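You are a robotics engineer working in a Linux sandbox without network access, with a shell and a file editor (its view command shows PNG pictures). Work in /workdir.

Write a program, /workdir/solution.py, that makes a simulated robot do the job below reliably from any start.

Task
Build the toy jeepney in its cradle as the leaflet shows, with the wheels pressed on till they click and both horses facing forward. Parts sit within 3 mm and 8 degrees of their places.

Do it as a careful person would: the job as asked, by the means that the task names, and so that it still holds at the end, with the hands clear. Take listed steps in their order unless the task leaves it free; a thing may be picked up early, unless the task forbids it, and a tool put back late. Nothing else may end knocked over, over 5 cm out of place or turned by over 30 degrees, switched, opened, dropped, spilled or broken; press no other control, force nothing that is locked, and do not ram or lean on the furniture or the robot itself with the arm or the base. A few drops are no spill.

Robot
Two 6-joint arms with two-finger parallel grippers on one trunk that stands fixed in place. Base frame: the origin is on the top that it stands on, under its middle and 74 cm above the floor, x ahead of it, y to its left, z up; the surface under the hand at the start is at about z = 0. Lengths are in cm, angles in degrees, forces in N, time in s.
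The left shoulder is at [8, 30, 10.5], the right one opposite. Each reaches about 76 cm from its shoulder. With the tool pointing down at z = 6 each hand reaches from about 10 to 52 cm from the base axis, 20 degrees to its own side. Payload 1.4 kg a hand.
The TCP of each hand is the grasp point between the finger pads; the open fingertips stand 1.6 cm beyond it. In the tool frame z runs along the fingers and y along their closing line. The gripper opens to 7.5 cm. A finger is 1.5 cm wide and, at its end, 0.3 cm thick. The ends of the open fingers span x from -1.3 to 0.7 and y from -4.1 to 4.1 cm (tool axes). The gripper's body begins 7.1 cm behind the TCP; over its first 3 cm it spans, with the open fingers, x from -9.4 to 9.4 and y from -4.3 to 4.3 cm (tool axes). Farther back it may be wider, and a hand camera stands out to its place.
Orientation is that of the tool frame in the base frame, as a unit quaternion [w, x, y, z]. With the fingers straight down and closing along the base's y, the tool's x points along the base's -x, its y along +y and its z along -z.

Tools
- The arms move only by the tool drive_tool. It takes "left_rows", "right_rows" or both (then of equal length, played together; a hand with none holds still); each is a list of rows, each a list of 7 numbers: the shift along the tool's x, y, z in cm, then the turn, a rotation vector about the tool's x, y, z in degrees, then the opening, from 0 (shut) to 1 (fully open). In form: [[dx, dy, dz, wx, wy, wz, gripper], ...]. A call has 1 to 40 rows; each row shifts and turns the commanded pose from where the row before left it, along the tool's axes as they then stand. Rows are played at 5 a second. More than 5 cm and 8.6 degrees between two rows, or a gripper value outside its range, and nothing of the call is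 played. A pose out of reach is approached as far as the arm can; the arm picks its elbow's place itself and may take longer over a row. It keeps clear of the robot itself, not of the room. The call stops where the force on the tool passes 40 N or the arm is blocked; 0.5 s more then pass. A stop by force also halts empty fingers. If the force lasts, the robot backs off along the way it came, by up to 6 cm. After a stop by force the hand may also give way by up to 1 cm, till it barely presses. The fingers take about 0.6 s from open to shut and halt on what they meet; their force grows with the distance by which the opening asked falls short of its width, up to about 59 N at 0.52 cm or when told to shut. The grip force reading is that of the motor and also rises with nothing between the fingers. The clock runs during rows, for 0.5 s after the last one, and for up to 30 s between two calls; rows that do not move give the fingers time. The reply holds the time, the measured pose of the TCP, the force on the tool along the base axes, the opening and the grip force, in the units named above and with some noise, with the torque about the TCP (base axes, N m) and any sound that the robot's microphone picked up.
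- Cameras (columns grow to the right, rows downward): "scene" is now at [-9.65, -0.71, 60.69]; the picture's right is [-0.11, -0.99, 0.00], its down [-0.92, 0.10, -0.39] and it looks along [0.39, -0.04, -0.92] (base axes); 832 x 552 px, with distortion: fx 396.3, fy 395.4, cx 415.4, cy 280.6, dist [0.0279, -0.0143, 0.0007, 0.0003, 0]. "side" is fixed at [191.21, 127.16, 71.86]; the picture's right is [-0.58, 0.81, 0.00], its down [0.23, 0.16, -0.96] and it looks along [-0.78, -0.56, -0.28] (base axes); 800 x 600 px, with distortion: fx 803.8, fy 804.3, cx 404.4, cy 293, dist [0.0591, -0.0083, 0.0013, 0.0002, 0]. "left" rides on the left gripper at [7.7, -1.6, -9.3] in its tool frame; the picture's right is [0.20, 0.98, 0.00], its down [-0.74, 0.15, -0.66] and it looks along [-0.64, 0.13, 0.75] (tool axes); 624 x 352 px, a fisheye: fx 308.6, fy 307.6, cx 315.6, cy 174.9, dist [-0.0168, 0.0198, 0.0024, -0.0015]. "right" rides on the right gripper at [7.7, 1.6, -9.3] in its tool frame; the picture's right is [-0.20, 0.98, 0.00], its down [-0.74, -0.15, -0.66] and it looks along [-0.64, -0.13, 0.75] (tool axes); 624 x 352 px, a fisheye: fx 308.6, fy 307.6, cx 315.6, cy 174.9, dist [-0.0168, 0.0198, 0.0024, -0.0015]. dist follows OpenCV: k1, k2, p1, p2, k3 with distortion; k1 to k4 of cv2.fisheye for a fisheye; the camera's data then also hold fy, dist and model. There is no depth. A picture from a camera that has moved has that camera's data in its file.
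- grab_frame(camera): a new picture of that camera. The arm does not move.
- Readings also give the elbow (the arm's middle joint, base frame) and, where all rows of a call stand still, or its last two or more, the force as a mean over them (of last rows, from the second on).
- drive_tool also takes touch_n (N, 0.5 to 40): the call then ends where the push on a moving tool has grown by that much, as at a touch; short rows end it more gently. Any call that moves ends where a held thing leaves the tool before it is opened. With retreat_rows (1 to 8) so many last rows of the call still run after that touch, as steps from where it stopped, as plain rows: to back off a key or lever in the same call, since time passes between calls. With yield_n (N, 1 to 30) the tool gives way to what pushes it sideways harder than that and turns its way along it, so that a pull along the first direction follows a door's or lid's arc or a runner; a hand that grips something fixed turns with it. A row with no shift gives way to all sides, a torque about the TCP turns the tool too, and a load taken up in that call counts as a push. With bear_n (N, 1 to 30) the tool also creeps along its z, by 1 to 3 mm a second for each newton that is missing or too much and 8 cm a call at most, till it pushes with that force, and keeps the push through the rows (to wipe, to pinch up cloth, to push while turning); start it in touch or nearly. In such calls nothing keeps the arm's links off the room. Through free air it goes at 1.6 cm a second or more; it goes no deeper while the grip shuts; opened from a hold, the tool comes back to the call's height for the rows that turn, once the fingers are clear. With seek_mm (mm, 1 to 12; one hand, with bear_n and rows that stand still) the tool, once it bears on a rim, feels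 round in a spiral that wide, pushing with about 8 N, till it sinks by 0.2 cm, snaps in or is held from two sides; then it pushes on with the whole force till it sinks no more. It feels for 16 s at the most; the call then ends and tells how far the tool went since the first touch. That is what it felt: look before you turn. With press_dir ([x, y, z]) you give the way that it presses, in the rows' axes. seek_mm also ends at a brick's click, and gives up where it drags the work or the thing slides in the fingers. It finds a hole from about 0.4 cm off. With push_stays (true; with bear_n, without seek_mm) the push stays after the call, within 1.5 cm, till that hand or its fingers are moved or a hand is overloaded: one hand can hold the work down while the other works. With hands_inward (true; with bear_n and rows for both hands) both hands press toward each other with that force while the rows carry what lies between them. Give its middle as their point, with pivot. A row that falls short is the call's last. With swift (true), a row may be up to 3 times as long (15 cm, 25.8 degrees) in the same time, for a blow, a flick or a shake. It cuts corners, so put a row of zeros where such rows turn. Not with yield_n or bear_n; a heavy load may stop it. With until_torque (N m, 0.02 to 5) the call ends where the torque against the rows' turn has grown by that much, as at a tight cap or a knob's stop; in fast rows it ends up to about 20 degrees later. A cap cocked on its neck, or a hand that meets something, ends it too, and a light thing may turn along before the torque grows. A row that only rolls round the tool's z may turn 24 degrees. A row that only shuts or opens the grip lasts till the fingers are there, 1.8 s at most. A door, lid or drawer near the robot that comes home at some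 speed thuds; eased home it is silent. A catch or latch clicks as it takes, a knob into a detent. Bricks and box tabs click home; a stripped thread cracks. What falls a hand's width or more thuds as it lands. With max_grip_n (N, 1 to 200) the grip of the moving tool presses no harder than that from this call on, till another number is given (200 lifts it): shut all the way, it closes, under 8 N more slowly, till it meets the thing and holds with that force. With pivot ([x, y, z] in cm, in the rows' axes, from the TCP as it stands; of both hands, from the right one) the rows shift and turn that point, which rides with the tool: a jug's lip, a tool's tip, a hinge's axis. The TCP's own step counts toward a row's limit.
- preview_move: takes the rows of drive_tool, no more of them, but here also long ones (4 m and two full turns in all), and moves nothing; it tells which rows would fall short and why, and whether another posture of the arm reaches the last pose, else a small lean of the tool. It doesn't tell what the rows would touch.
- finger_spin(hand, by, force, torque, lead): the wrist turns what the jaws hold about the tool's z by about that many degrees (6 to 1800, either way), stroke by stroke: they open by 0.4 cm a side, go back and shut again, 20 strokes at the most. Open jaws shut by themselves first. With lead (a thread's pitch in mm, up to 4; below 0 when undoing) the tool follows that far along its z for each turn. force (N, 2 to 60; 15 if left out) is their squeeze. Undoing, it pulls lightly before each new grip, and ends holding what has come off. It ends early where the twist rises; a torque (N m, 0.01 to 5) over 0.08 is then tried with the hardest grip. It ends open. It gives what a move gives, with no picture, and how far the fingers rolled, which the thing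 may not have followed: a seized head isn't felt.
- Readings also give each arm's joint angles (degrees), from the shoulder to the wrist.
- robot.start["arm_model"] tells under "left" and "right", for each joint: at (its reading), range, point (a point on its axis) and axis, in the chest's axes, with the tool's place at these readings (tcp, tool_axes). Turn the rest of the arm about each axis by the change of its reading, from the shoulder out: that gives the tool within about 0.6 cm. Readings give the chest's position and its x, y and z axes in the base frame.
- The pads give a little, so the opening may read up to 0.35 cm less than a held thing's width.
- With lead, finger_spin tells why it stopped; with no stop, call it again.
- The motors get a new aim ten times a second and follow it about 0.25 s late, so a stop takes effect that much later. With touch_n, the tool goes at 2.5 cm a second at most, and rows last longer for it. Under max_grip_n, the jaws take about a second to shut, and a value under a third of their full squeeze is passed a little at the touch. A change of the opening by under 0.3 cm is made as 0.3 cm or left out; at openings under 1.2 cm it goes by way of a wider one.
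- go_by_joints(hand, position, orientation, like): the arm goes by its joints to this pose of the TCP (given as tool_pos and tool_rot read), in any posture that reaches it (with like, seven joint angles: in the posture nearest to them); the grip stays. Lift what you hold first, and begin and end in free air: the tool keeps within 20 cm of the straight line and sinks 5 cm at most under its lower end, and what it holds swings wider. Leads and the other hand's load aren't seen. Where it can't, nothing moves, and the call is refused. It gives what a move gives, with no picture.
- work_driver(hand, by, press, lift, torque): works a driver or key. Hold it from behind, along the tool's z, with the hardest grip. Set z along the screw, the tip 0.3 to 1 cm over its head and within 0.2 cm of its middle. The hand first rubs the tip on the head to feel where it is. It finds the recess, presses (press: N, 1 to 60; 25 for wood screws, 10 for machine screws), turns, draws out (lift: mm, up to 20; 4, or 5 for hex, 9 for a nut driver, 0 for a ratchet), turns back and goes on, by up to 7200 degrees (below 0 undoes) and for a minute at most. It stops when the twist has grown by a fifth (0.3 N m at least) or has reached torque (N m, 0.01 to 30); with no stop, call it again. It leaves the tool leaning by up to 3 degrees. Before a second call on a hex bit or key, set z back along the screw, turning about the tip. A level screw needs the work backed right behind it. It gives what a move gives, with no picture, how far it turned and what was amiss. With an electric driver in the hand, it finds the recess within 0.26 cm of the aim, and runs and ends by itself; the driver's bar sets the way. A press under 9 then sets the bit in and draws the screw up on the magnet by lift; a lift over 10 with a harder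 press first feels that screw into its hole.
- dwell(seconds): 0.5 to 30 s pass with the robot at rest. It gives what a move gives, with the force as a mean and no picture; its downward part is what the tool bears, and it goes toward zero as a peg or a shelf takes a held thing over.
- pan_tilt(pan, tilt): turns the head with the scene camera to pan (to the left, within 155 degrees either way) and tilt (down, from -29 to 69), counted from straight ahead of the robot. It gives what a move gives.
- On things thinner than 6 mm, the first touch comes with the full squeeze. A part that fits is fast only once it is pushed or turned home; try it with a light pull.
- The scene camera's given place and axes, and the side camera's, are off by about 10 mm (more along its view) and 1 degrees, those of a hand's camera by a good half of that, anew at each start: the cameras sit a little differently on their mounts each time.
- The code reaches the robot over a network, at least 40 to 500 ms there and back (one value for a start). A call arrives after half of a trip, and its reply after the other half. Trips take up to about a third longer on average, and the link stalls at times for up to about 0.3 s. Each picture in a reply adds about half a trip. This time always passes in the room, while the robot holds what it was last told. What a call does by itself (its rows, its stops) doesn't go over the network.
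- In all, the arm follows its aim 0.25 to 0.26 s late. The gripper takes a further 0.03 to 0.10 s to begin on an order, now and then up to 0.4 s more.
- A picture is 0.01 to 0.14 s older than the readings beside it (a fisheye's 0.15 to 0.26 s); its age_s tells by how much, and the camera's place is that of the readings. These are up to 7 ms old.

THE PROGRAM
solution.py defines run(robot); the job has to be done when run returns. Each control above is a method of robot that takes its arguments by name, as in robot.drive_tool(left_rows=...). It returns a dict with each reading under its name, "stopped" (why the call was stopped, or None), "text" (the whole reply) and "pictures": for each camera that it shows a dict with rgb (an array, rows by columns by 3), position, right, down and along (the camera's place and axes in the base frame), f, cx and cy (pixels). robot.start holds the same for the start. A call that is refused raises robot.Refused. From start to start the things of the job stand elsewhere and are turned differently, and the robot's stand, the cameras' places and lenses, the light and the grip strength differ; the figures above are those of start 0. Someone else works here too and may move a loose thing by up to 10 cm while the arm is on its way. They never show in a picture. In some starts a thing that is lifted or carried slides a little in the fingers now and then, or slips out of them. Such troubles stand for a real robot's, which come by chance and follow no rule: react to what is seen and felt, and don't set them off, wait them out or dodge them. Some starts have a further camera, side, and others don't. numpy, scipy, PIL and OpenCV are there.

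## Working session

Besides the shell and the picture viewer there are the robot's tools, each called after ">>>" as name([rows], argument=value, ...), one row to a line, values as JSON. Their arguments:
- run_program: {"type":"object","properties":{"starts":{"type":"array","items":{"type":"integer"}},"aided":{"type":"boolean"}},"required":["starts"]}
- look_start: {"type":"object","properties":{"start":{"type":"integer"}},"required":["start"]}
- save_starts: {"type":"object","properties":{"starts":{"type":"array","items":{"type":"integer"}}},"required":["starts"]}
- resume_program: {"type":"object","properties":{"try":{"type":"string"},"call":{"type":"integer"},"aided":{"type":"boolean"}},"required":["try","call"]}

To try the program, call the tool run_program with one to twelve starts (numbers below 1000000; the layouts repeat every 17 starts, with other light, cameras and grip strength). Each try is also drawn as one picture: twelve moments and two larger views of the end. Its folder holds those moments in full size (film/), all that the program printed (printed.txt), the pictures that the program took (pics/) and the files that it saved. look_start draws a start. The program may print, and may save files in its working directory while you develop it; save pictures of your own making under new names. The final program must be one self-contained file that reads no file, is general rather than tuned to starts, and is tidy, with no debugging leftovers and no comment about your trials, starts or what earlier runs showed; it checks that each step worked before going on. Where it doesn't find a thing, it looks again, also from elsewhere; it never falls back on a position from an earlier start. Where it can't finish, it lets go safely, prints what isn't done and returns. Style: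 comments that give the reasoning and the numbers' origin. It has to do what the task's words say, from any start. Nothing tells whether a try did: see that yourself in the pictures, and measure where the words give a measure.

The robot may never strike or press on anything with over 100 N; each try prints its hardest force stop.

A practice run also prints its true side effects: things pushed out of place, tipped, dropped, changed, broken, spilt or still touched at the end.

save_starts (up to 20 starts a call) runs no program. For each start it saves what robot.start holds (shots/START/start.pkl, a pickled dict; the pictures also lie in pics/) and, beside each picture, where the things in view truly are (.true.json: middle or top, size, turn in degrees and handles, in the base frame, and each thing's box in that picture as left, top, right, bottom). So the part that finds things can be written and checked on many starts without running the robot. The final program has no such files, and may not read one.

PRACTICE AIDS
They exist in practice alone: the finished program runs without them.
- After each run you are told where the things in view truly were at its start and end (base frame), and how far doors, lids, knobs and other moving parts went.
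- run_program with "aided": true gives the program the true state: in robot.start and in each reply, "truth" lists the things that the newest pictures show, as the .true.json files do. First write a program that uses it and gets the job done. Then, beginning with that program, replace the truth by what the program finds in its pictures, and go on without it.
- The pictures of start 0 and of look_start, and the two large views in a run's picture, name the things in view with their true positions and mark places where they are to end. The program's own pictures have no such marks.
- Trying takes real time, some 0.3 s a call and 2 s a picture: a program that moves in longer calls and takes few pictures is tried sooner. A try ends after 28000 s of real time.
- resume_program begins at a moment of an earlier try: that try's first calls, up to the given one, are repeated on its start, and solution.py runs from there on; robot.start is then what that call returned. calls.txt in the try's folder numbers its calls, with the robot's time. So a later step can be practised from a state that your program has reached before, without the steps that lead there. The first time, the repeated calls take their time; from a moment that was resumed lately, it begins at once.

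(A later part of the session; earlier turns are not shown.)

```bash
cd /workdir && tail -30 /tmp/fk/1009/log.txt | cut -c1-250; grep -n "shuffle\|1000" fake.py | head; awk 'length>120' /tmp/tidy_023.py | wc -l;  awk 'length>130' /tmp/tidy_023.py | wc -l
```

```text
 291  439.9   1.9m l rows 2  lag -0.05 0.05 0.01 | -0.1 -0.1 0.1 F 0 0 0 w 5.12  
 291  439.9   1.9m   seated 0.07 0.08 0.20 | 0.1 -0.1 -0.0 in hand 0.54 0.00 2.41 | 177.3 -0.1 -30.9
 292  442.2   1.9m l rows 8  lag 0.01 0.02 -0.04 | 0.2 -0.1 0.1 F 0 0 0 w 5.92  
 293  442.2   1.9m   look hand 1.01/0.0/749, bonnet 1.02/0.3/119, chassis 0.87/0.1/76, windscreen 0.68/0.3/92, roof 0.84/0.1/774, sign 1.07/0.0/175, left board 0.91/0.2/527, right board 0.88/0.1/447 || true -3.8 0.0 12.9 yaw 180 err -0.01 0.00 0.00
 293  442.2   1.9m   LEFT sign -0.00 -0.00 0.00 | -0.0 0.1 0.0
 293  442.2   1.9m    corners 0.01 0.00 0.01 0.00 -0.00 0.01 0.00 | 0.29 0.29 0.28 0.29 0.10 0.19 0.12 | 0.00 -0.00
CHECKPOINT 12 call 293
 294  447.0   1.9m l rows 18  lag -0.04 -0.02 0.02 | -0.1 0.1 -0.0 F 0 0 0 w 7.5  
 295  447.0   1.9m   look hand 1.03/0.1/891, panel 0.82/0.6/242, chassis 0.54/0.2/141, sign 0.85/0.1/69, wheel 0.61/0.6/42, roof 0.89/0.1/1532, right board 0.91/0.2/259 || true 3.3 0.0 11.9 yaw 0 err -0.03 -0.02 -0.01
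 295  447.0   1.9m   LEFT roof -0.02 -0.02 -0.01 | 0.0 -0.0 -0.0
 296  451.4   1.9m l rows 16  lag 0.02 0.02 -0.00 | -0.1 0.0 0.1 F 0 0 0 w 7.5  
 297  457.1   1.9m r rows 25  lag -0.02 -0.00 0.06 | 0.0 0.1 -0.0 F 0 0 0 w 7.5  
 298  457.1   1.9m    astray 0.63
 298  457.1   1.9m   look hand 0.92/0.3/797, chassis 0.92/0.6/2687, chassis 0.95/0.4/315, panel 0.84/0.4/289, wheel 0.97/0.3/243, sign 0.99/0.4/113, bench 0.98/1.6/105, roof 0.99/0.5/1575, right board 0.90/0.4/416 || true 3.3 0.0 11.9 yaw 0 err -0.02
 298  457.1   1.9m   LEFT roof -0.01 -0.01 -0.02 | 0.0 0.0 -0.0
 298  457.1   1.9m    corners -0.05 -0.05 -0.08 -0.08 0.00 0.00 -0.01 | 0.13 0.15 0.15 0.16 0.04 0.03 0.03 | -0.01 -0.01
 299  459.1   1.9m r rows 4  lag 0.08 0.03 -0.00 | 0.2 -0.2 -0.0 F 0 0 0 w 7.5  
 300  459.1   2.0m   look hand 0.99/0.1/751, chassis 0.94/0.5/296, panel 0.85/0.5/177, bench 0.40/0.2/19, roof 0.96/0.3/806, sign 0.94/0.1/83, right board 0.83/0.3/385 || true -3.8 0.0 12.9 yaw 180 err -0.00 -0.02 0.01
 300  459.1   2.0m   LEFT sign 0.01 -0.02 0.00 | 0.0 -0.1 -179.9
 300  459.1   2.0m    corners 0.00 0.01 0.00 0.01 0.01 0.00 0.01 | 0.25 0.25 0.26 0.25 0.11 0.16 0.09 | -0.01 0.02
 300  459.1   2.0m    SETBACK there is no way to bring the horse to its place
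 301  465.5   2.0m r rows 26  lag 0.02 0.00 -0.03 | 0.0 0.0 0.0 F 0 0 0 w 7.5  
 302  473.6   2.0m l rows 37  lag 0.02 0.02 -0.05 | 0.1 0.2 -0.1 F 0 0 0 w 7.5  
 303  473.6   2.0m   look hand 1.02/0.1/880, chassis 1.07/0.1/79, right board 0.82/0.1/719 
 303  473.6   2.0m    SETBACK there is no way to bring the horse to its place
 304  476.0   2.0m l rows 6  lag 0.01 -0.03 0.06 | -0.0 -0.0 -0.1 F 0 0 0 w 7.5  
 305  476.0   2.0m   look horse 0.65/0.3/55, hand 1.02/0.1/905, right board 0.76/0.3/699 
 305  476.0   2.0m    SETBACK there is no way to bring the horse to its place
 306  484.4   2.0m l rows 36  lag 0.01 0.01 0.07 | 0.0 0.2 0.0 F 0 0 0 w 7.5  
END real 120.87149453163147 cpu 112.410596559
44
7
```

```bash
cd /workdir && cat src/j_planner.py
```

```text
# ----------------------------------------------------------------------------------------------
# Planning the next move of a part: straight to its seat, or by way of one or two stops, where
# it gets another grip or another hand. Costs are in about the risk of a tilt of 40 degrees.
# ----------------------------------------------------------------------------------------------
Move = collections.namedtuple("Move", "cost part hand grip width skew opening seat")

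# Beyond the reach of a square grip, the fingers may close askew: the part then leans over and turns
# on the spot (degrees) into line with the pads. A slot lets it lean, but its board would turn too.
SKEWS = sorted((abs(lean) / 4 + abs(turn) / 8, lean, turn)
               for lean in (0, -8, 8, -16, 16) for turn in (0, -5, 5, -10, 10, -20, 20, -30, 30, -45, 45))
TURN_IN_SLOT, STOP_COST = 10, 5
SIGHT = np.array([-0.6, 0, 0.8])        # from the hand's camera to the pads, in the tool frame
# The cost of standing a part upright on the table, where it may tip over.
TOP_HEAVY = {"wheel": 4, "panel": 4, "windscreen": 4, "horse": 3}


class Planner:
    def __init__(self, world, part, without=(), keep_off=(), failed=()):
        """`without` are things taken to be gone; stops are to be far from the places `keep_off`;
        grips and stops like those of the `failed` moves are dearer."""
        self.world, self.part, self.without, self.keep_off = world, part, [part, *without], keep_off
        self.grips, self.hands = Grips(part), list(world.hands.values())
        self.spaces = [Space(world, hand, OPEN, self.without, other_parked=True) for hand in self.hands]
        self.grips.keep_clear_of([thing for thing in world.things if thing.known and thing.holder is part])
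        self.take, self.skew, self.opening = map(np.array, zip(*map(self.takes, self.spaces)))
        self.shunned, self.failed = np.zeros(self.take.shape), [move for move in failed if move.part is part]
        for move in self.failed:
            unlike = np.linalg.norm((self.grips.pose - move.grip) * (3, 3, 3, 1), axis=(1, 2))
            self.shunned[self.hands.index(move.hand)] += 3 * ramp(unlike, 3, 1)
        self.take = self.take + self.shunned * (not isinstance(part.holder, Hand))

    def costs(self, space, T, spare=SPARE_TO_TAKE, way_out=LIFT):
        return pose_costs(space, T @ self.grips.pose, self.grips.width, self.grips.width + spare, way_out)

    def takes(self, space):
        """For each grip, the cost of taking the part where it is, and the skew and opening for that."""
        grips, part = self.grips, self.part
        cost, skews, openings = np.full(len(grips.cost), np.inf), grips.pose.copy(), grips.width.copy()
        if isinstance(part.holder, Hand):
            cost[0] = 0 if part.holder is space.hand else np.inf
            return cost, skews, openings
        X = part.pose @ grips.pose
        # In a slot, the part has to lean about its foot, or it would push the board along.
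        lever = (X[:, 2] @ np.r_[PAD, 1] - part.pose[2, 3] - 0.4) * (part.holder is not None)
        for extra, lean, turn in SKEWS[:1] if part.kind == "wheel" else SKEWS:
            if part.holder is not None:
                extra += abs(turn) / 3 if abs(turn) <= TURN_IN_SLOT else np.inf
            # What costs much more than the best take can't win, not even if it spares a stop.
            i = np.flatnonzero((np.minimum(cost, cost.min() + STOP_COST + 3) > extra + grips.cost) & (X[:, 2, 2] < -0.3))
            if len(i):
                skew = skewed(X[i], lean, turn, lever[i])
                spare = SPARE_TO_TAKE + np.hypot(lean, turn) / 14 + np.round(2 * lever[i] * np.sin(abs(lean) * DEG), 1)
                opening = np.minimum(grips.width[i] + spare, OPEN)
                new = extra + grips.cost[i] + pose_costs(space, X[i] @ skew, grips.width[i], opening, LIFT)
                for k in np.flatnonzero(new < cost[i]):
                    if not extra or straddles(part.shape, grips.pose[i[k]] @ skew[k], opening[k]):
                        cost[i[k]], skews[i[k]], openings[i[k]] = new[k], skew[k], opening[k]
        return cost, skews, openings

    def leaves(self, seat):
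        """For each hand and grip, the cost of setting the part into the seat."""
        strays = [(thing.shape, thing.pose) for thing in self.world.things
                  if thing.known and thing.holder is None and thing not in self.without and thing.kind in FACES]
        swept = np.vstack([apply(shift(out * way_out_of(seat)) @ seat_pose(seat), self.part.shape.skin) for out in (0, 0.7, 1.4)])
        if gaps(swept, np.zeros(len(swept)), strays).min() < 0.6:
            return np.full(self.take.shape, np.inf)
        return self.grips.best_in_family(self.poor_view(seat) + np.array([
            self.costs(space, seat_pose(seat), SPARE_TO_LEAVE, way_out_of(seat)) for space in self.spaces]))

    def poor_view(self, seat):
        """A camera that looks level can't tell how far the part is from a slot or a peg below it.
        That is worst for a bench, which has to meet two pegs at once."""
        sight = (seat_pose(seat) @ self.grips.pose)[:, 2, :3] @ SIGHT
        weight = 0 if seat.holder is None else {"wheel": 0, "bench": 10}.get(self.part.kind, 5)
        return weight * ramp(-sight, 0.5, 0.1)

    def best(self, total, seat):
        h, k = np.unravel_index(total.argmin(), total.shape)
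        return Move(total[h, k], self.part, self.hands[h], self.grips.pose[k], self.grips.width[k],
                    self.skew[h, k], self.opening[h, k], seat)

    def next_move(self, seat):
        """Close to the arm's foot, the camera may find room only if the horse goes in at a slant.
        It then rights itself; it would stay leaning beyond 12 degrees."""
        if self.part.kind == "horse" and np.isinf(self.leaves(seat).min()):
            slants = [pose(rot([lean * DEG, 0, turn * DEG])) for lean in (-8, 8) for turn in (0, -4, 4)]
            seat = min((seat._replace(slant=slant) for slant in slants), key=lambda seat: self.leaves(seat).min())
        leave = self.leaves(seat) + self.shunned
        direct = self.best(self.take + leave, seat)
        if direct.cost < STOP_COST + 2 or np.isinf(leave.min()):
            return direct
        return min(direct, self.to_stop(leave), key=lambda move: move.cost)

    def to_stop(self, leave=0):
        """The best move to a stop, if it costs `leave` to finish with each hand and grip."""
        move = self.best(self.take + np.inf, None)
        for crowded in (False, True):
            if np.isinf(move.cost) and np.isfinite(self.take.min()):
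                move = self.to_one_of(self.slot_stops() + self.table_stops(crowded), leave)
        return move

    def to_one_of(self, stops, leave):
        """Stops on the table are first rated as if it were bare, and in full only once they seem best."""
        if not stops:
            return self.best(self.take + np.inf, None)
        stops, extra = [stop for stop, _ in stops], STOP_COST + np.array([cost for _, cost in stops], float)
        for move in self.failed:
            extra += [2 * (np.linalg.norm((seat_pose(stop) - seat_pose(move.seat))[:3, 3]) < 2) for stop in stops]
        bare = [Space(self.world, hand, OPEN, self.world.things, other_parked=True) for hand in self.hands]

        def rate(stop, spaces):
            return [self.costs(space, seat_pose(stop)) for space in spaces]
        exact = np.array([stop.holder is not None for stop in stops])
        work = np.array([rate(stop, self.spaces if full else bare) for stop, full in zip(stops, exact)], np.float32)
        unseen = np.array([[self.poor_view(stop)] for stop in stops], np.float32)
        while True:
            down, up = self.grips.best_in_family(work + unseen), work + self.grips.cost
            last = extra + (up + leave).min((1, 2))
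            by_way_of = down + last[:, None, None]
            onward = np.minimum(last, extra + (up + by_way_of.min(0)).min((1, 2)))
            total = self.take + down + onward[:, None, None]
            first = total.min((1, 2)).argmin()
            k = (up[first] + by_way_of).min((1, 2)).argmin() if exact[first] and onward[first] < last[first] else first
            if exact[k] or np.isinf(total[first].min()):
                return self.best(total[first], stops[first])
            work[k], exact[k] = rate(stops[k], self.spaces), True

    def wanted_free(self, place):
        return any(np.linalg.norm(place[:2] - spot[:2]) < 10 + self.part.shape.radius for spot in self.keep_off)

    def slot_stops(self):
        """Empty slots in the boards, either way round. All are as wide, so a horse stands in any, and
        a panel that has fallen flat can be stood on end in a long one, to be taken by its faces."""
        kind, stops = self.part.kind, []
        for board in (thing for thing in self.world.things if thing.known and thing.kind.endswith("board")):
            others = [(thing.shape, thing.pose) for thing in self.world.things
                      if thing.known and thing not in (board, self.part)]
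            for slot_kind, T, _ in board_slots(1 if board.kind == "left board" else -1):
                ways = [np.eye(4)] * (slot_kind == kind)
                if kind == "panel" and self.part.tumbled and slot_kind in ("windscreen", "panel"):
                    starts = [flat(0, 0, np.pi / 2)] if slot_kind == "windscreen" else [shift(x, 0, 0) for x in (-4, 4)]
                    ways += [start @ resting(kind, (0, turn, 0)) for start in starts for turn in (-90, 90)]
                if kind == "horse" and slot_kind in ("windscreen", "sign", "panel"):
                    ways = [flat(0, 0, np.pi / 2 * (slot_kind != "panel"))]
                place = apply(board.pose @ T, [(0, 0, 0.5)])
                if gaps(place, np.zeros(1), others)[0] > 0.8 and not self.wanted_free(place[0]):
                    stops += [(Seat(board, T @ flat(0, 0, yaw) @ way, LIFT), 1) for way in ways for yaw in (0, np.pi)]
        return stops

    def stances(self):
        """The ways of leaving the part on the table, with their costs. One that has tumbled may have
        to be turned over by stages; and at a pinch it is let go of just as it hangs, from close above."""
        part = self.part
        turns = [((0, 0, 0), TOP_HEAVY.get(part.kind, 0))] + [((0, 90, 0), 3)] * (part.kind == "bench")
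        if part.kind == "wheel" or part.tumbled:
            turns += [(turn, 1) for turn in TUMBLED.get(part.kind, ())]
        stances = [(resting(part.kind, turn), cost) for turn, cost in turns]
        if isinstance(part.holder, Hand):
            hanging = rotvec(rot([0, np.pi, 0]) @ part.local[:3, :3]) / DEG
            stances.append((shift(0.6 * UP) @ resting(part.kind, hanging), 15))
        return stances

    def table_stops(self, crowded):
        """Poses on bare table, in the best spots for each hand and for both together. On a crowded
        table more spots are tried, and with less room round them."""
        world, bodies, kind = self.world, self.world.bodies(self.without), self.part.kind
        spots = np.array([(x, y, 1.0) for x in np.arange(-30, 70, 2) for y in np.arange(-50, 100, 2)])
        spots = spots[world.on_table(spots, 3) & (gaps(spots, np.zeros(len(spots)), bodies) > 2.5)]
        spots = spots[[not self.wanted_free(spot) for spot in spots]]
        elbow_room = cKDTree(np.vstack([apply(T, shape.skin) for shape, T in bodies])).query(spots)[0]
        # A hand works best 25 to 42 cm from its foot, and in front of the head's pole.
        awkward = np.array([np.maximum(np.abs(np.linalg.norm(spots - hand.links.foot, axis=1) - 33.5) - 8.5, 0)
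                            for hand in self.hands]) + np.maximum(5 - spots[:, 0], 0)
        chosen = []
        for weights, count in (((0.5, 0), 5), ((0.5, 0.5), 16 if crowded else 3)):
            merit = np.minimum(elbow_room, 12) - weights @ awkward
            for _ in range(min(count, len(spots))):
                chosen.append(merit.argmax())
                merit[np.linalg.norm(spots - spots[chosen[-1]], axis=1) < 5] -= 3
        skin, yaws = self.part.shape.skin[::3], np.arange(0, 360, 24) * DEG

        def comes_down_freely(T):
            swept = np.vstack([apply(T, skin) + up * UP for up in (0, 3.5)])
            return gaps(swept, np.zeros(len(swept)), bodies).min() > (1 if crowded else 2)
        poses = [(flat(*spots[k, :2], yaw) @ stance, cost) for k in set(chosen) for stance, cost in self.stances()
                 for yaw in (yaws[:1] if kind == "wheel" and abs(stance[2, 1]) > 0.99 else yaws)]
        return [(Seat(None, T, LIFT), cost) for T, cost in poses if comes_down_freely(T)]


# ----------------------------------------------------------------------------------------------
# A part beyond the reach of any grip is drawn nearer. With the hand rolled on its side and nearly
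# level, the shut fingers reach 7 cm farther than a grip does. On a flat top they would only slide,
# as they rub no harder than the table: their sloping underside has to lie on a far edge.
# ----------------------------------------------------------------------------------------------
CELL, CELLS = 0.2, 45       # height maps: cm a cell, and cells to either side of the part's middle
GRID = np.stack(np.meshgrid(*[np.arange(-CELLS, CELLS + 1) * CELL] * 2, 0, indexing="ij"), -1)[:, :, 0]


def resting_heights(relief, R):
    """Over each cell: the height of the tool point at which the shut fingers, turned by R, touch
    the part, and where (x, y) they touch it."""
    ring = np.concatenate([np.linspace(a, b, 25) for a, b in itertools.pairwise([(0, -1), (0, 1), (1, 1), (1, -1), (0, -1)])])
    points = np.vstack([np.c_[0.54 + (back - 0.54) * ring[:, 0], outer * ring[:, 1], np.full(len(ring), z)] @ R.T
                        for z in np.arange(1.6, -3, -0.08) for back, _, outer in [finger_section(z)]])
    points = points[np.argsort(points[:, 2])]
    cells, lowest = np.unique(np.rint(points[:, :2] / CELL).astype(int), axis=0, return_index=True)
    padded, n = np.pad(relief, CELLS), len(relief)
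    touching = np.array([padded[i:i + n, j:j + n] - z for (i, j), z in zip(cells + CELLS, points[lowest, 2])], np.float32)
    return touching.max(0), GRID[..., :2] + cells[touching.argmax(0)] * CELL


def chance_of_holding(resting_at, contact, way):
    """For each cell, the chance that the part follows a pull along `way`. The fingers should rise
    squarely along the pull, also if they come down 0.4 cm off, should have no drop beside them, and
    should pull in line with the part's middle. The weights come from a friction model of the parts."""
    slope = np.stack(np.gradient(cv2.blur(resting_at, (3, 3)), CELL), -1)
    rise = slope @ way
    square = rise / (np.linalg.norm(slope, axis=2) + 1e-6)
    merit = (1.3 * square + minimum_filter(square, 5).clip(0, 1) + 3 * minimum_filter(rise, 5).clip(0, 0.25)
             - 1.4 * np.minimum(resting_at - minimum_filter(resting_at, 5), 1)
             - 0.45 * np.abs(contact @ (way[1], -way[0])) - 0.3 * np.maximum(contact @ way, 0))
    return ((minimum_filter(rise, 3) > 0.12) & (minimum_filter(square, 3) > 0.4)) / (1 + np.exp(0.2 - merit))


def plan_drag(world, hand, part, tried):
    """How many cm nearer the part is likely to come, the tool's pose in the part's frame, and the
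    shift to make. It shuns the spots (part's frame) that have been `tried`."""
    middle = apply(part.pose, part.shape.centre)
    frame = flat(*middle[:2], np.arctan2(*(middle - hand.links.foot)[1::-1]))     # x points away from the arm
    relief = heights([(part.shape, inv(frame) @ part.pose)], GRID.reshape(-1, 3)).reshape(GRID.shape[:2])
    skin, pulls = apply(part.pose, part.shape.skin), []
    for turn in np.arange(-60, 61, 15) * DEG:
        way = -np.array([np.cos(turn), np.sin(turn), 0])
        free = [gaps(skin + cm * frame[:3, :3] @ way, np.zeros(len(skin)), world.obstacles([part])).min() > 0.8
                for cm in range(2, 10)]
        length = 1 + np.argmin([*free, False])
        pulls += [length * way] * int(length > 2)
    fresh = np.ones(relief.shape)
    for spot in tried:
        fresh *= 1 - 0.4 * ramp(np.linalg.norm((GRID - apply(inv(frame) @ part.pose, spot))[..., :2], axis=2), 2.5, 1)
    options = []
    for tilt, roll in itertools.product(range(50, 81, 5), (-105, -90, -75, -60, -30, 0, 30, 60, 75, 90, 105)):
        R = hand.links.forward([0, 0, np.pi / 2, (90 - tilt) * DEG, 0, roll * DEG])[0][0, :3, :3]
        resting_at, contact = resting_heights(relief, R)
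        for pull in pulls:
            gain = -pull[0] * chance_of_holding(resting_at, contact, unit(pull[:2])) * fresh
            i, j = np.nonzero(gain > 0.5)
            X = np.tile(pose(R), (len(i), 1, 1))
            X[:, :3, 3] = np.c_[GRID[i, j, :2], resting_at[i, j]]
            room = hand.postures(shift(1.5 * UP) @ frame @ X)[1]
            gain = gain[i, j] * (1 - 0.25 * ramp(room, 8 * DEG, 0)) * (room > 2 * DEG)
            options += [(gain[k], frame @ X[k], frame[:3, :3] @ pull) for k in np.argsort(-gain)[:6:2] if gain[k]]
    space, balls = Space(world, hand, 0, [part], other_parked=True), hand_balls(0, 0)
    for gain, X, pull in sorted(options, key=lambda option: -option[0]):
        q, room = hand.postures(np.array([shift(share * pull) @ X for share in np.linspace(0, 1, 6)]))
        lies_on_it = gaps(apply(shift(0.3 * UP) @ X, balls[:, :3]), balls[:, 3], [(part.shape, part.pose)]).min() < 0
        if room.min() > 1 * DEG and space.clearance(q).min() > 0.45 and not lies_on_it:
            return gain, inv(part.pose) @ X, pull
    return 0, None, None
```

```bash
cd /workdir && cat src/n_builder.py
```

```text
# ----------------------------------------------------------------------------------------------
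# The work.
# ----------------------------------------------------------------------------------------------
JUST_GRIPPED = spread((0.06, 0.03, 0.05), (0.7, 1.5, 0.7))
CARRIED = spread((0.05, 0.005, 0.04), (0.1, 1, 0.1))
TOUCHED = spread((0.06, 0.06, 0), (0, 0, 0.4))      # the play of the chassis in its cradle
ROOF_SLIDES = spread((0.25, 0.08, 0), (0, 0, 0.5))      # it has no stop lengthwise, and a peck drags it along
PECKS = 15          # a part mostly goes in at the first or second
MOST_MOVES = 45     # the 14 parts take about 20, with changes of grip and second tries
JEEPNEY_BODY = Shape([box(-5.7, 12.3, -4.3, 4.3, 4, 12.1, ANY), box(-4.2, 8.6, -2.6, 2.6, 12, 14, ANY)])
WALLS = ("windscreen", "panel")     # what the roof lies on
BOARD_SLIDE = 3.5   # cm; well within the 5 cm that count as out of place
EASY_REACH = 62     # cm from an arm's foot; a grip reaches 68 cm at most, and then only at a slant


def foot_of(part):
    """Half the length and width of a part's underside."""
    return np.abs(part.shape.solids[0][0][:, :2]).max(0)


def as_left(part):
    """The doubt about a part that has been let go of: it may lean, or rest on a rim with one end."""
    return spread((0.15, 0.15, 0.22), (*np.minimum(0.25 / foot_of(part)[::-1] / DEG, 3.5), 1.5))


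class Builder(Scout):
    def __init__(self, robot):
        super().__init__(robot)
        self.seats, self.built, self.moves = dict(self.steps()), set(), 0
        self.failed, self.dragged, self.drawn, self.nudged = [], collections.defaultdict(list), False, False

    # ---- Taking a part ----

    def sight(self, arm, part):
        """Makes sure that the part, and the board that it may be in, are where they were."""
        before, found = part.pose, self.look(arm, part)
        for thing in part.chain:
            if found[thing] is False and thing is not self.chassis:
                thing.lost = True
                raise Setback(f"the {thing.kind} is not where it was")
        if np.linalg.norm(untwist(inv(before) @ part.pose) / spread(2.5, 25)) > 1:
            raise Setback(f"the {part.kind} has been moved")

    def approach(self, arm, part, aim, opening):
        """Goes to the pose aim(), which follows the part. A part that may have been moved or is
        known only roughly is first looked at from higher up."""
        doubt = np.trace(self.world.belief.doubt(self.world.belief.between(arm.hand, part)[1])[:3, :3])
        if part.holder is None or doubt > 0.4 ** 2:
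            for higher in (shift(5 * UP) @ aim(), shift(2 * UP) @ aim() @ shift(0, 0, -5)):
                q, room = arm.hand.posture(higher)
                if room > 3 * DEG and Space(self.world, arm.hand, max(opening, 4)).clearance(q)[0] > 1:
                    arm.travel(q, max(opening, 4))
                    self.sight(arm, part)
                    break
        q, room = arm.hand.posture(aim())
        if room < -1 * DEG:
            raise Setback("out of reach")
        arm.travel(q, opening)
        self.sight(arm, part)

    def grip(self, move):
        arm, part, opening = self.arms[move.hand], move.part, move.opening

        def aim(back=0):
            return part.pose @ move.grip @ move.skew @ shift(0, 0, -back)

        def check_the_way():        # a look may have shifted the aim
            space = Space(self.world, arm.hand, opening, [part], other_parked=True)
            if np.isinf(pose_costs(space, aim()[None], move.width, opening, LIFT, 2)[0]):
                raise Setback(f"the {part.kind} can't be taken as planned")
        self.approach(arm, part, lambda: arm.stood_off(aim()), opening)
        check_the_way()
        arm.settle(arm.stood_off(aim()), 0.6)
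        arm.glide(aim(STAND_OFF / 2))
        self.sight(arm, part)
        check_the_way()
        arm.settle(aim(STAND_OFF / 2), 0.3)
        if arm.glide(aim(), 0.7) or arm.miss(aim()) > 0.8:
            arm.glide(arm.stood_off(aim()))
            raise Setback(f"something is in the way of the {part.kind}")
        arm.open_to(0)
        trace("gripped", self, arm, move)
        # The pads give a little. A horse that is taken lengthwise may be met at its tail or its rump.
        if abs(arm.width - move.width + 0.1) > (0.6 if part.kind == "horse" and move.width > 1 else 0.4):
            arm.let_go(opening)
            part.loosen(NUDGED[0])
            part.lost = not self.look(arm, part)[part]
            raise Setback(f"the fingers did not close on the {part.kind}")
        arm.held_width = arm.width
        askew = spread((0.15, 0, 0.15), (0, 4, 0)) * np.linalg.norm(rotvec(move.skew[:3, :3])) / (15 * DEG)
        part.gripped_by(arm.hand, move.grip, JUST_GRIPPED + askew)
        if np.linalg.norm(arm.force) > 9:
            arm.relax()

    def pick(self, move):
        arm, part, holder = self.arms[move.hand], move.part, move.part.holder
        self.grip(move)
        if part.kind == "windscreen" and holder is self.boards[1] and not self.drawn:
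            self.drawn = self.draw_board(arm, holder)
        arm.glide(shift(LIFT) @ arm.hand.pose, 0.5)
        self.look(arm, part)

    def draw_board(self, arm, board):
        """The horse at the far end of the left board may be within reach only of a skewed grip. If so,
        the board is slid nearer by the windscreen, which is gripped but still in its slot."""
        world, start, middle, horse = self.world, board.local, board.pose[:3, 3], self.stock[1][3]
        space, way = Space(world, arm.hand, arm.width, [arm.load, board]), unit((arm.hand.links.foot - middle) * (1, 1, 0))

        def slide(share, veer, yaw):
            return shift(middle + share * BOARD_SLIDE * rot(veer * DEG * UP) @ way) @ flat(0, 0, share * yaw * DEG) @ shift(-middle)

        def is_free(*how):
            path = np.array([slide(share, *how) for share in (0.4, 0.7, 1)])
            q, room = arm.hand.postures(np.array([*path, shift(LIFT) @ path[-1]]) @ arm.hand.pose)
            skin = np.vstack([apply(T @ start, board.shape.skin) for T in path])
            return room.min() > 2 * DEG and space.clearance(q).min() > 0.3 and gaps(skin, np.zeros(len(skin)), space.bodies).min() > 0.8

        def cost_of_horse(T):
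            board.local = T @ start
            cost, board.local = Planner(world, horse, [arm.load]).take.min(), start
            return min(cost, 20)
        as_it_is = cost_of_horse(np.eye(4)) if horse.known and horse.holder is board else 0
        options = [(cost_of_horse(slide(1, *how)), how) for how in itertools.product((0, -25, -50, 25), (0, -10, 10))
                   if as_it_is > 2.3 and is_free(*how)]
        trace("board", as_it_is, np.array([(cost, *how) for cost, how in sorted(options)[:3]]))
        if not options or min(options)[0] > as_it_is - 0.5:
            return False
        before = arm.hand.pose
        arm.glide(slide(1, *min(options)[1]) @ before, 0.4)
        moved_by = arm.hand.pose @ inv(before)
        board.local = flat(*apply(moved_by, middle)[:2], yaw_of(moved_by)) @ shift(-middle * (1, 1, 0)) @ start
        board.loosen(spread((0.35, 0.35, 0), (0, 0, 2.5)))      # the slot has play
        return True

    def drag(self, part):
        """Draws a far part nearer, pressing on its edge with about 5 N, or first clears the way for
        that. False if there is no call for it, or no means."""
        place, skin = part.pose[:3, 3], apply(part.pose, part.shape.skin)
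        hand = min(self.arms, key=lambda hand: np.linalg.norm(hand.links.foot - place))
        if part.holder is not None or np.linalg.norm(hand.links.foot - place) < EASY_REACH or len(self.dragged[part]) > 5:
            return False
        gain, touch, pull = plan_drag(self.world, hand, part, self.dragged[part])
        way = unit(hand.links.foot - place)
        blockers = [thing for cm in range(2, 8) for thing in self.waiting(part)
                    if gaps(skin + cm * way, np.zeros(len(skin)), [(thing.shape, thing.pose)]).min() < 0.8]
        if gain < 3.5 and blockers and (self.clear_away(blockers[0], [place, place + 6 * way]) or self.drag(blockers[0])):
            return True
        if not gain:
            return False
        arm = self.use(hand)
        self.dragged[part].append(touch[:3, 3])
        trace("drag", gain, (part.pose @ touch)[:3, 3], pull, untwist(touch))
        self.approach(arm, part, lambda: shift(2.5 * UP + 1.5 * unit(pull)) @ part.pose @ touch, 0)
        arm.glide(shift(0.8 * UP) @ part.pose @ touch)
        self.sight(arm, part)
        arm.settle(shift(0.6 * UP) @ part.pose @ touch, 0.2)
        down = arm.line_to(part.pose @ touch, 0.4)
        along = arm.line_to(shift(pull) @ part.pose @ touch, 0.6, down[-1])
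        up = arm.line_to(shift(pull + 3 * UP) @ part.pose @ touch, 1.0, along[-1])
        arm.play(down + [arm.leading(T, -5 * UP) for T in down[-1:] * 3 + along] + up)
        part.local, part.lost = shift(pull) @ part.local, True
        return True

    # ---- Setting it down ----

    def turned_to_suit(self, arm, seat):
        """The seat, with the held part turned the way that suits the hand best; None if none does."""
        part = arm.load
        turns = same_looking_turns(part)
        cost = pose_costs(Space(self.world, arm.hand, OPEN, [part], other_parked=True), seat_pose(seat) @ turns @ inv(part.local),
                          arm.width, arm.width + SPARE_TO_LEAVE, way_out_of(seat), 1)
        return seat._replace(local=seat.local @ turns[cost.argmin()]) if np.isfinite(cost.min()) else None

    def place(self, arm, seat):
        """Brings the held part into the seat, looking and feeling; it is still held at the end."""
        part, seating = arm.load, Seating(arm, seat)
        watch = [part] + [seat.holder] * (seat.holder is not None)
        q, room = arm.hand.postures(np.array([shift(up * UP) @ seating.aim(gap)
                                              for gap, up in ((seating.above + 0.7, 0.8), (1.5, 3), (1.5, 0))]))
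        arm.travel(q[np.argmax(np.minimum(Space(self.world, arm.hand, arm.width).clearance(q), 0.4) - (room < 0))])
        part.loosen(CARRIED)
        if self.look(arm, *watch).get(seat.holder) is False and seat.holder is not self.chassis:
            seat.holder.lost = True
            raise Setback(f"the {seat.holder.kind} is not where it was")
        arm.glide(seating.aim(seating.above), 0.6)
        if seat.holder is None:
            lead = arm.lead
            # It goes on till it meets the table, whose height is known less well than a seat's.
            if not any(seating.lower(-0.8) < 0.5 or arm.force @ UP > 9 for _ in range(2)):
                raise Setback(f"the {part.kind} does not come down to the table")
            if arm.force @ UP > 9:      # or else the opened fingers would spring down
                arm.play([arm.command_for(arm.hand.pose, lead)])
            return
        in_a_row = 1 if seat.holder is self.roof else 3
        for _ in range(PECKS // in_a_row):
            self.look(arm, *watch)
            seating.hover()
            gone_home = any(seating.peck() for _ in range(in_a_row))
            seat.holder.loosen(ROOF_SLIDES if seat.holder is self.roof else TOUCHED)
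            if gone_home:
                return
            arm.play(seating.lifted())
            part.loosen(CARRIED)
        raise Misfit(f"the {part.kind} does not go into its place")

    def release(self, arm, seat):
        """Lets go, draws back, and tells whether the part sits in its seat."""
        part, clicked = arm.load, abs(way_out_of(seat) @ UP) < 0.5
        if seat.holder is None:
            part.hand_to(None, spread((0.1, 0.1, 0.15), 2))
        else:
            part.put(seat.holder, seat.local, IN_SLOT if clicked else as_left(part))
        arm.let_go(arm.width + SPARE_TO_LEAVE + 0.1)
        if clicked:
            self.look(arm)
            return True
        return self.sits(part, seat, arm.shoot())

    def sits(self, part, seat, shot):
        """Whether the part stands in its seat. If this picture leaves a doubt, more are taken, of its
        broad side. The roof's place along the body shows only from there."""
        eyes, seen = [], False
        for k in range(3):
            seen |= bool(self.study(shot, part)[part])
            trace("left", self, part, seat)
            if seen and (seat.holder is None or ((k or part is not self.roof) and self.gauge(part, seat, 1.5 * (k < 2)))):
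                return True
            if k < 2:
                eyes.append(shot.hand.camera.pose[:3, 3])
                shot = self.inspect(part, eyes, part.pose[:3, foot_of(part).argmin()])
        part.lost = not seen
        return False

    def gauge(self, part, seat, sigmas):
        """Whether the part is upright with all its foot down, by so many sigmas; a corner on a rim
        would be 0.74 cm up. Slots and pegs keep a part that is down within the tolerance, unless it
        stands beside them, 1 cm off; so a smaller offset only calls for another look. Nothing holds
        the roof so, and it carries the sign, so it has to be laid nearer."""
        T, rows = self.world.belief.between(seat.holder, part)
        home = max(seat.local @ same_looking_turns(part), key=lambda X: np.sum(X[:3, :3] * T[:3, :3]))
        step, aside = untwist(inv(home) @ T), (apply(inv(home) @ T, part.shape.centre) - part.shape.centre)[:2]
        corners = [(*foot_of(part) * signs, 0) for signs in itertools.product(SIDES, SIDES)]
        gauges = np.vstack([np.c_[np.tile(UP, (4, 1)), np.cross(corners, UP)] / 0.37, np.eye(6)[3:] / (7 * DEG)])
        doubt = np.sqrt(self.world.belief.doubt(gauges @ rows).diagonal())
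        off_place = np.abs(aside).max() / (0.27 if sigmas or part is self.roof else 0.7)
        if part is self.roof and part not in self.built:
            off_place = np.linalg.norm(aside) / 0.21
        trace("corners", gauges @ step, "|", doubt, "|", aside)
        if max(off_place, *np.abs(gauges @ step) + sigmas * doubt) > 1:
            return False
        part.put(seat.holder, home @ flat(*np.clip(step[:2], -0.25, 0.25), step[5]), IN_SLOT)
        return True

    # ---- The steps ----

    def carry_out(self, move):
        """Makes a move; gives the seat in which the part then sits."""
        trace("move", self, move)
        self.moves += 1
        arm, part, seat = self.use(move.hand), move.part, move.seat
        self.failed.append(move)        # until it has worked
        roof_again = part is self.roof and part.holder is seat.holder is self.chassis
        # The panels lean freely, so the roof can slip aside with them. They would fall over if it
        # were lifted off; so the first try is to draw it back as it lies.
        self.nudged = roof_again and not self.nudged and \
            np.abs(untwist(inv(seat.local) @ part.local)[2:] / spread(0.2, (3, 1.2, 5))[2:]).max() < 1
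        if self.nudged:
            self.grip(move)
            self.look(arm, part, seat.holder)
            seating = Seating(arm, seat)
            seating.centre(seating.aim(seating.short + 0.05))
            seat.holder.loosen(TOUCHED)
        else:
            if arm.load is not part:
                self.pick(move)
            if roof_again:
                self.failed.pop()
                raise Misfit("the roof does not lie right on the walls")
            seat = self.turned_to_suit(arm, seat)
            if seat is None:
                raise Setback(f"the {part.kind} sits in the fingers otherwise than planned")
            self.place(arm, seat)
        if not self.release(arm, seat):
            raise Setback(f"the {part.kind} does not sit right")
        self.failed.pop()
        return move.seat

    def waiting(self, besides):
        """The parts that are not yet built in."""
        return [thing for thing in self.world.things if thing.known and thing.kind in FACES and thing is not besides
                and thing.holder in (None, *self.boards.values())]

    def clear_away(self, part, places):
        """Makes a move that takes the part away from these places, or else gives False."""
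        move = Planner(self.world, part, keep_off=places, failed=self.failed).to_stop()
        if np.isfinite(move.cost):
            self.carry_out(move)
        return np.isfinite(move.cost)

    def fetch_early(self, part):
        """The jeepney's body will be in the way of a hand that reaches low over it. A part that
        would then be hard to take is moved now to where it won't be."""
        for _ in range(3):
            with contextlib.suppress(Setback):
                self.take_stock(part.chain)
                now = Planner(self.world, part, failed=self.failed)
                with self.world.fence([(JEEPNEY_BODY, self.chassis.pose)]):
                    later = Planner(self.world, part)
                    trace("early", part.kind, now.take.min(), later.take.min())
                    if later.take.min() < max(2.3, now.take.min() + 1):
                        return
                    later.take, later.skew, later.opening = now.take, now.skew, now.opening
                    move = later.to_stop()
                if np.isfinite(move.cost):
                    self.carry_out(move)
                return

    def in_the_way(self, part, seat, places):
        """The waiting part without which there would be a move for this one, the nearest first.
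        Where that move would end is added to the `places` that are to be kept free."""
        def distance(thing):
            return cKDTree(apply(thing.pose, thing.shape.skin)).query(places)[0].min()
        near = sorted((thing for thing in self.waiting(part) if thing.holder is None or distance(thing) < 16), key=distance)

        def plan(without):
            return Planner(self.world, part, without).next_move(seat)
        if near and np.isfinite(plan(near).cost):
            for without in [[thing] for thing in near] + [near]:
                move = plan(without)
                if np.isfinite(move.cost):
                    places.append(seat_pose(move.seat)[:3, 3])
                    return min(without, key=distance)
        return None

    def take_stock(self, needed):
        for thing in self.world.things:
            if not thing.known and all(link.known for link in thing.chain[:-1]):
                if thing in needed or thing not in self.missing:
                    self.search(thing)
                if thing in needed and not thing.known:
                    raise Impasse(f"the {thing.kind} was not found")

    def advance(self, part, seat):
        """Does the next thing that brings the part nearer to its seat. True once it sits there."""
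        held, places = self.left.load or self.right.load, [seat_pose(seat)[:3, 3], part.pose[:3, 3]]
        covers = [thing for thing in (self.sign, self.roof) if part.kind in WALLS and self.chassis in thing.chain[:-1]]
        covers += [thing for thing in self.world.things if thing.known and thing.kind == "horse" and thing.holder is part]
        if held in (None, part) and seat.holder.known and not covers:
            planner = Planner(self.world, part, failed=self.failed)
            if planner.take.min() > 6 and self.drag(part):
                return False
            move = planner.next_move(seat)
            if np.isfinite(move.cost):
                return self.carry_out(move).local is seat.local
        other = held or next(iter(covers), None) or self.in_the_way(part, seat, places)
        self.built.discard(other)
        if not (other and (self.clear_away(other, places) or self.drag(other) or self.clear_away(other, [other.pose[:3, 3]]))):
            part.lost = held is None
            raise Impasse(f"there is no way to bring the {part.kind} to its place")
        return False

    def mount(self, part):
        """Gives up after many tries, or when no plan is found thrice, with a fresh look in between.
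        The parts next to the seat are checked after a misfit, and whenever the roof is to cover them."""
        seat, reason, impasses, in_doubt = self.seats[part], "it took too many moves", 0, part is self.roof
        for _ in range(20):
            if self.moves > MOST_MOVES:
                break
            try:
                if not (self.left.load or self.right.load):
                    self.take_stock(part.chain + seat.holder.chain)
                if in_doubt and part.holder is not self.chassis:
                    self.make_good(self.neighbours(part))
                    in_doubt = False
                elif self.advance(part, seat):
                    self.built.add(part)
                    print(f"The {part.kind} is in place.")
                    return
            except Setback as setback:
                reason = str(setback)
                print(f"Setback with the {part.kind}: {reason}.")
                trace("SETBACK", reason)
                impasses += isinstance(setback, Impasse)
                if impasses == 3:
                    break
                in_doubt |= isinstance(setback, Misfit) or (part is self.roof and part.holder is self.chassis)
        raise Defeat(reason)

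    def neighbours(self, part):
        """The parts built in next to this one's seat. Wheels can't shift once they have clicked."""
        skin = apply(seat_pose(self.seats[part]), part.shape.skin)
        return [other for other, seat in self.seats.items() if other in self.built and other.kind != "wheel"
                and gaps(skin, np.zeros(len(skin)), [(other.shape, seat_pose(seat))]).min() < 0.7]

    def still_sits(self, part):
        seat = self.seats[part]
        if part in self.built and part.known:
            part.loosen(as_left(part))
            for _ in range(3):
                with contextlib.suppress(Setback):
                    return self.sits(part, seat, self.inspect(part))
        return False

    def make_good(self, parts):
        """Looks at these parts again, and sets right what later steps have disturbed, until all pass.
        The roof hides too much of the walls to judge them; but if it lies right, they stand right."""
        for _ in range(8):
            shown = [part for part in parts if part.kind not in WALLS or self.roof.holder is not self.chassis]
            for part in self.built.intersection(shown):     # lest they mislead as landmarks
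                part.loosen(as_left(part))
            wrong = next((part for part in shown if not self.still_sits(part)), None)
            if wrong is None:
                return
            trace("WRONG", wrong.kind)
            self.built.discard(wrong)
            self.mount(wrong)
        raise Defeat("the parts keep getting disturbed")

    def clear_hands(self):
        """Sets down what is still held, and parks the arms."""
        for arm, _ in itertools.product(self.arms.values(), range(3)):
            with contextlib.suppress(Setback):
                if arm.load:
                    self.clear_away(arm.load, [])
                if np.abs(arm.q - arm.hand.parking).max() > 0.1:
                    arm.travel(arm.hand.parking)

    def steps(self):
        """The leaflet's steps: each part with its seat."""
        def on(holder, x, y, z):
            return Seat(holder, shift(x, y, z), LIFT)
        chassis, stock = self.chassis, self.stock
        steps = [(stock[side][k], Seat(chassis, flat(x, side * 5.05, (1 - side) * np.pi / 2, AXLE_Z), np.array([0, side * 1.5, 0])))
                 for side in (1, -1) for k, x in enumerate(AXLES_X)]
        steps += [(bench, on(chassis, 5.7, side * 1.95, DECK)) for bench, side in zip(self.benches, SIDES)]
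        steps += [(stock[1][4], on(chassis, -4.39, 0, DECK)), (self.bonnet, on(chassis, -8.76, 0, DECK))]
        steps += [(stock[side][2], on(chassis, 4.19, side * 3.55, DECK)) for side in SIDES]
        steps += [(self.roof, on(chassis, 3.3, 0, 10.41)), (self.sign, on(self.roof, -7.08, 0, 1.16))]
        return steps + [(stock[side][3], on(self.bonnet, -1.79, side * 1.6, 3.31)) for side in SIDES]


def run(robot):
    builder = Builder(robot)
    parts = list(builder.seats)
    builder.survey()
    try:
        for part in parts:
            trace("step", builder, parts.index(part))
            if part is parts[8]:        # the first panel
                for small in parts[-3:]:
                    builder.fetch_early(small)
            if part is parts[-2]:       # the first horse; a jolt can throw it off, so the roof is set right before
                builder.make_good([builder.roof, builder.sign])
            builder.mount(part)
        # All but wheels and benches stand loosely where the hand has gone on working.
        trace("step", builder, 14)
        builder.make_good(parts[6:])
        print("The jeepney is built.")
    except Defeat as defeat:
        left = ", ".join(part.kind for part in parts if part not in builder.built)
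        print(f"Stopped, as {defeat}. Not in place: {left or 'none, but the last check was not finished'}.")
    builder.clear_hands()
```

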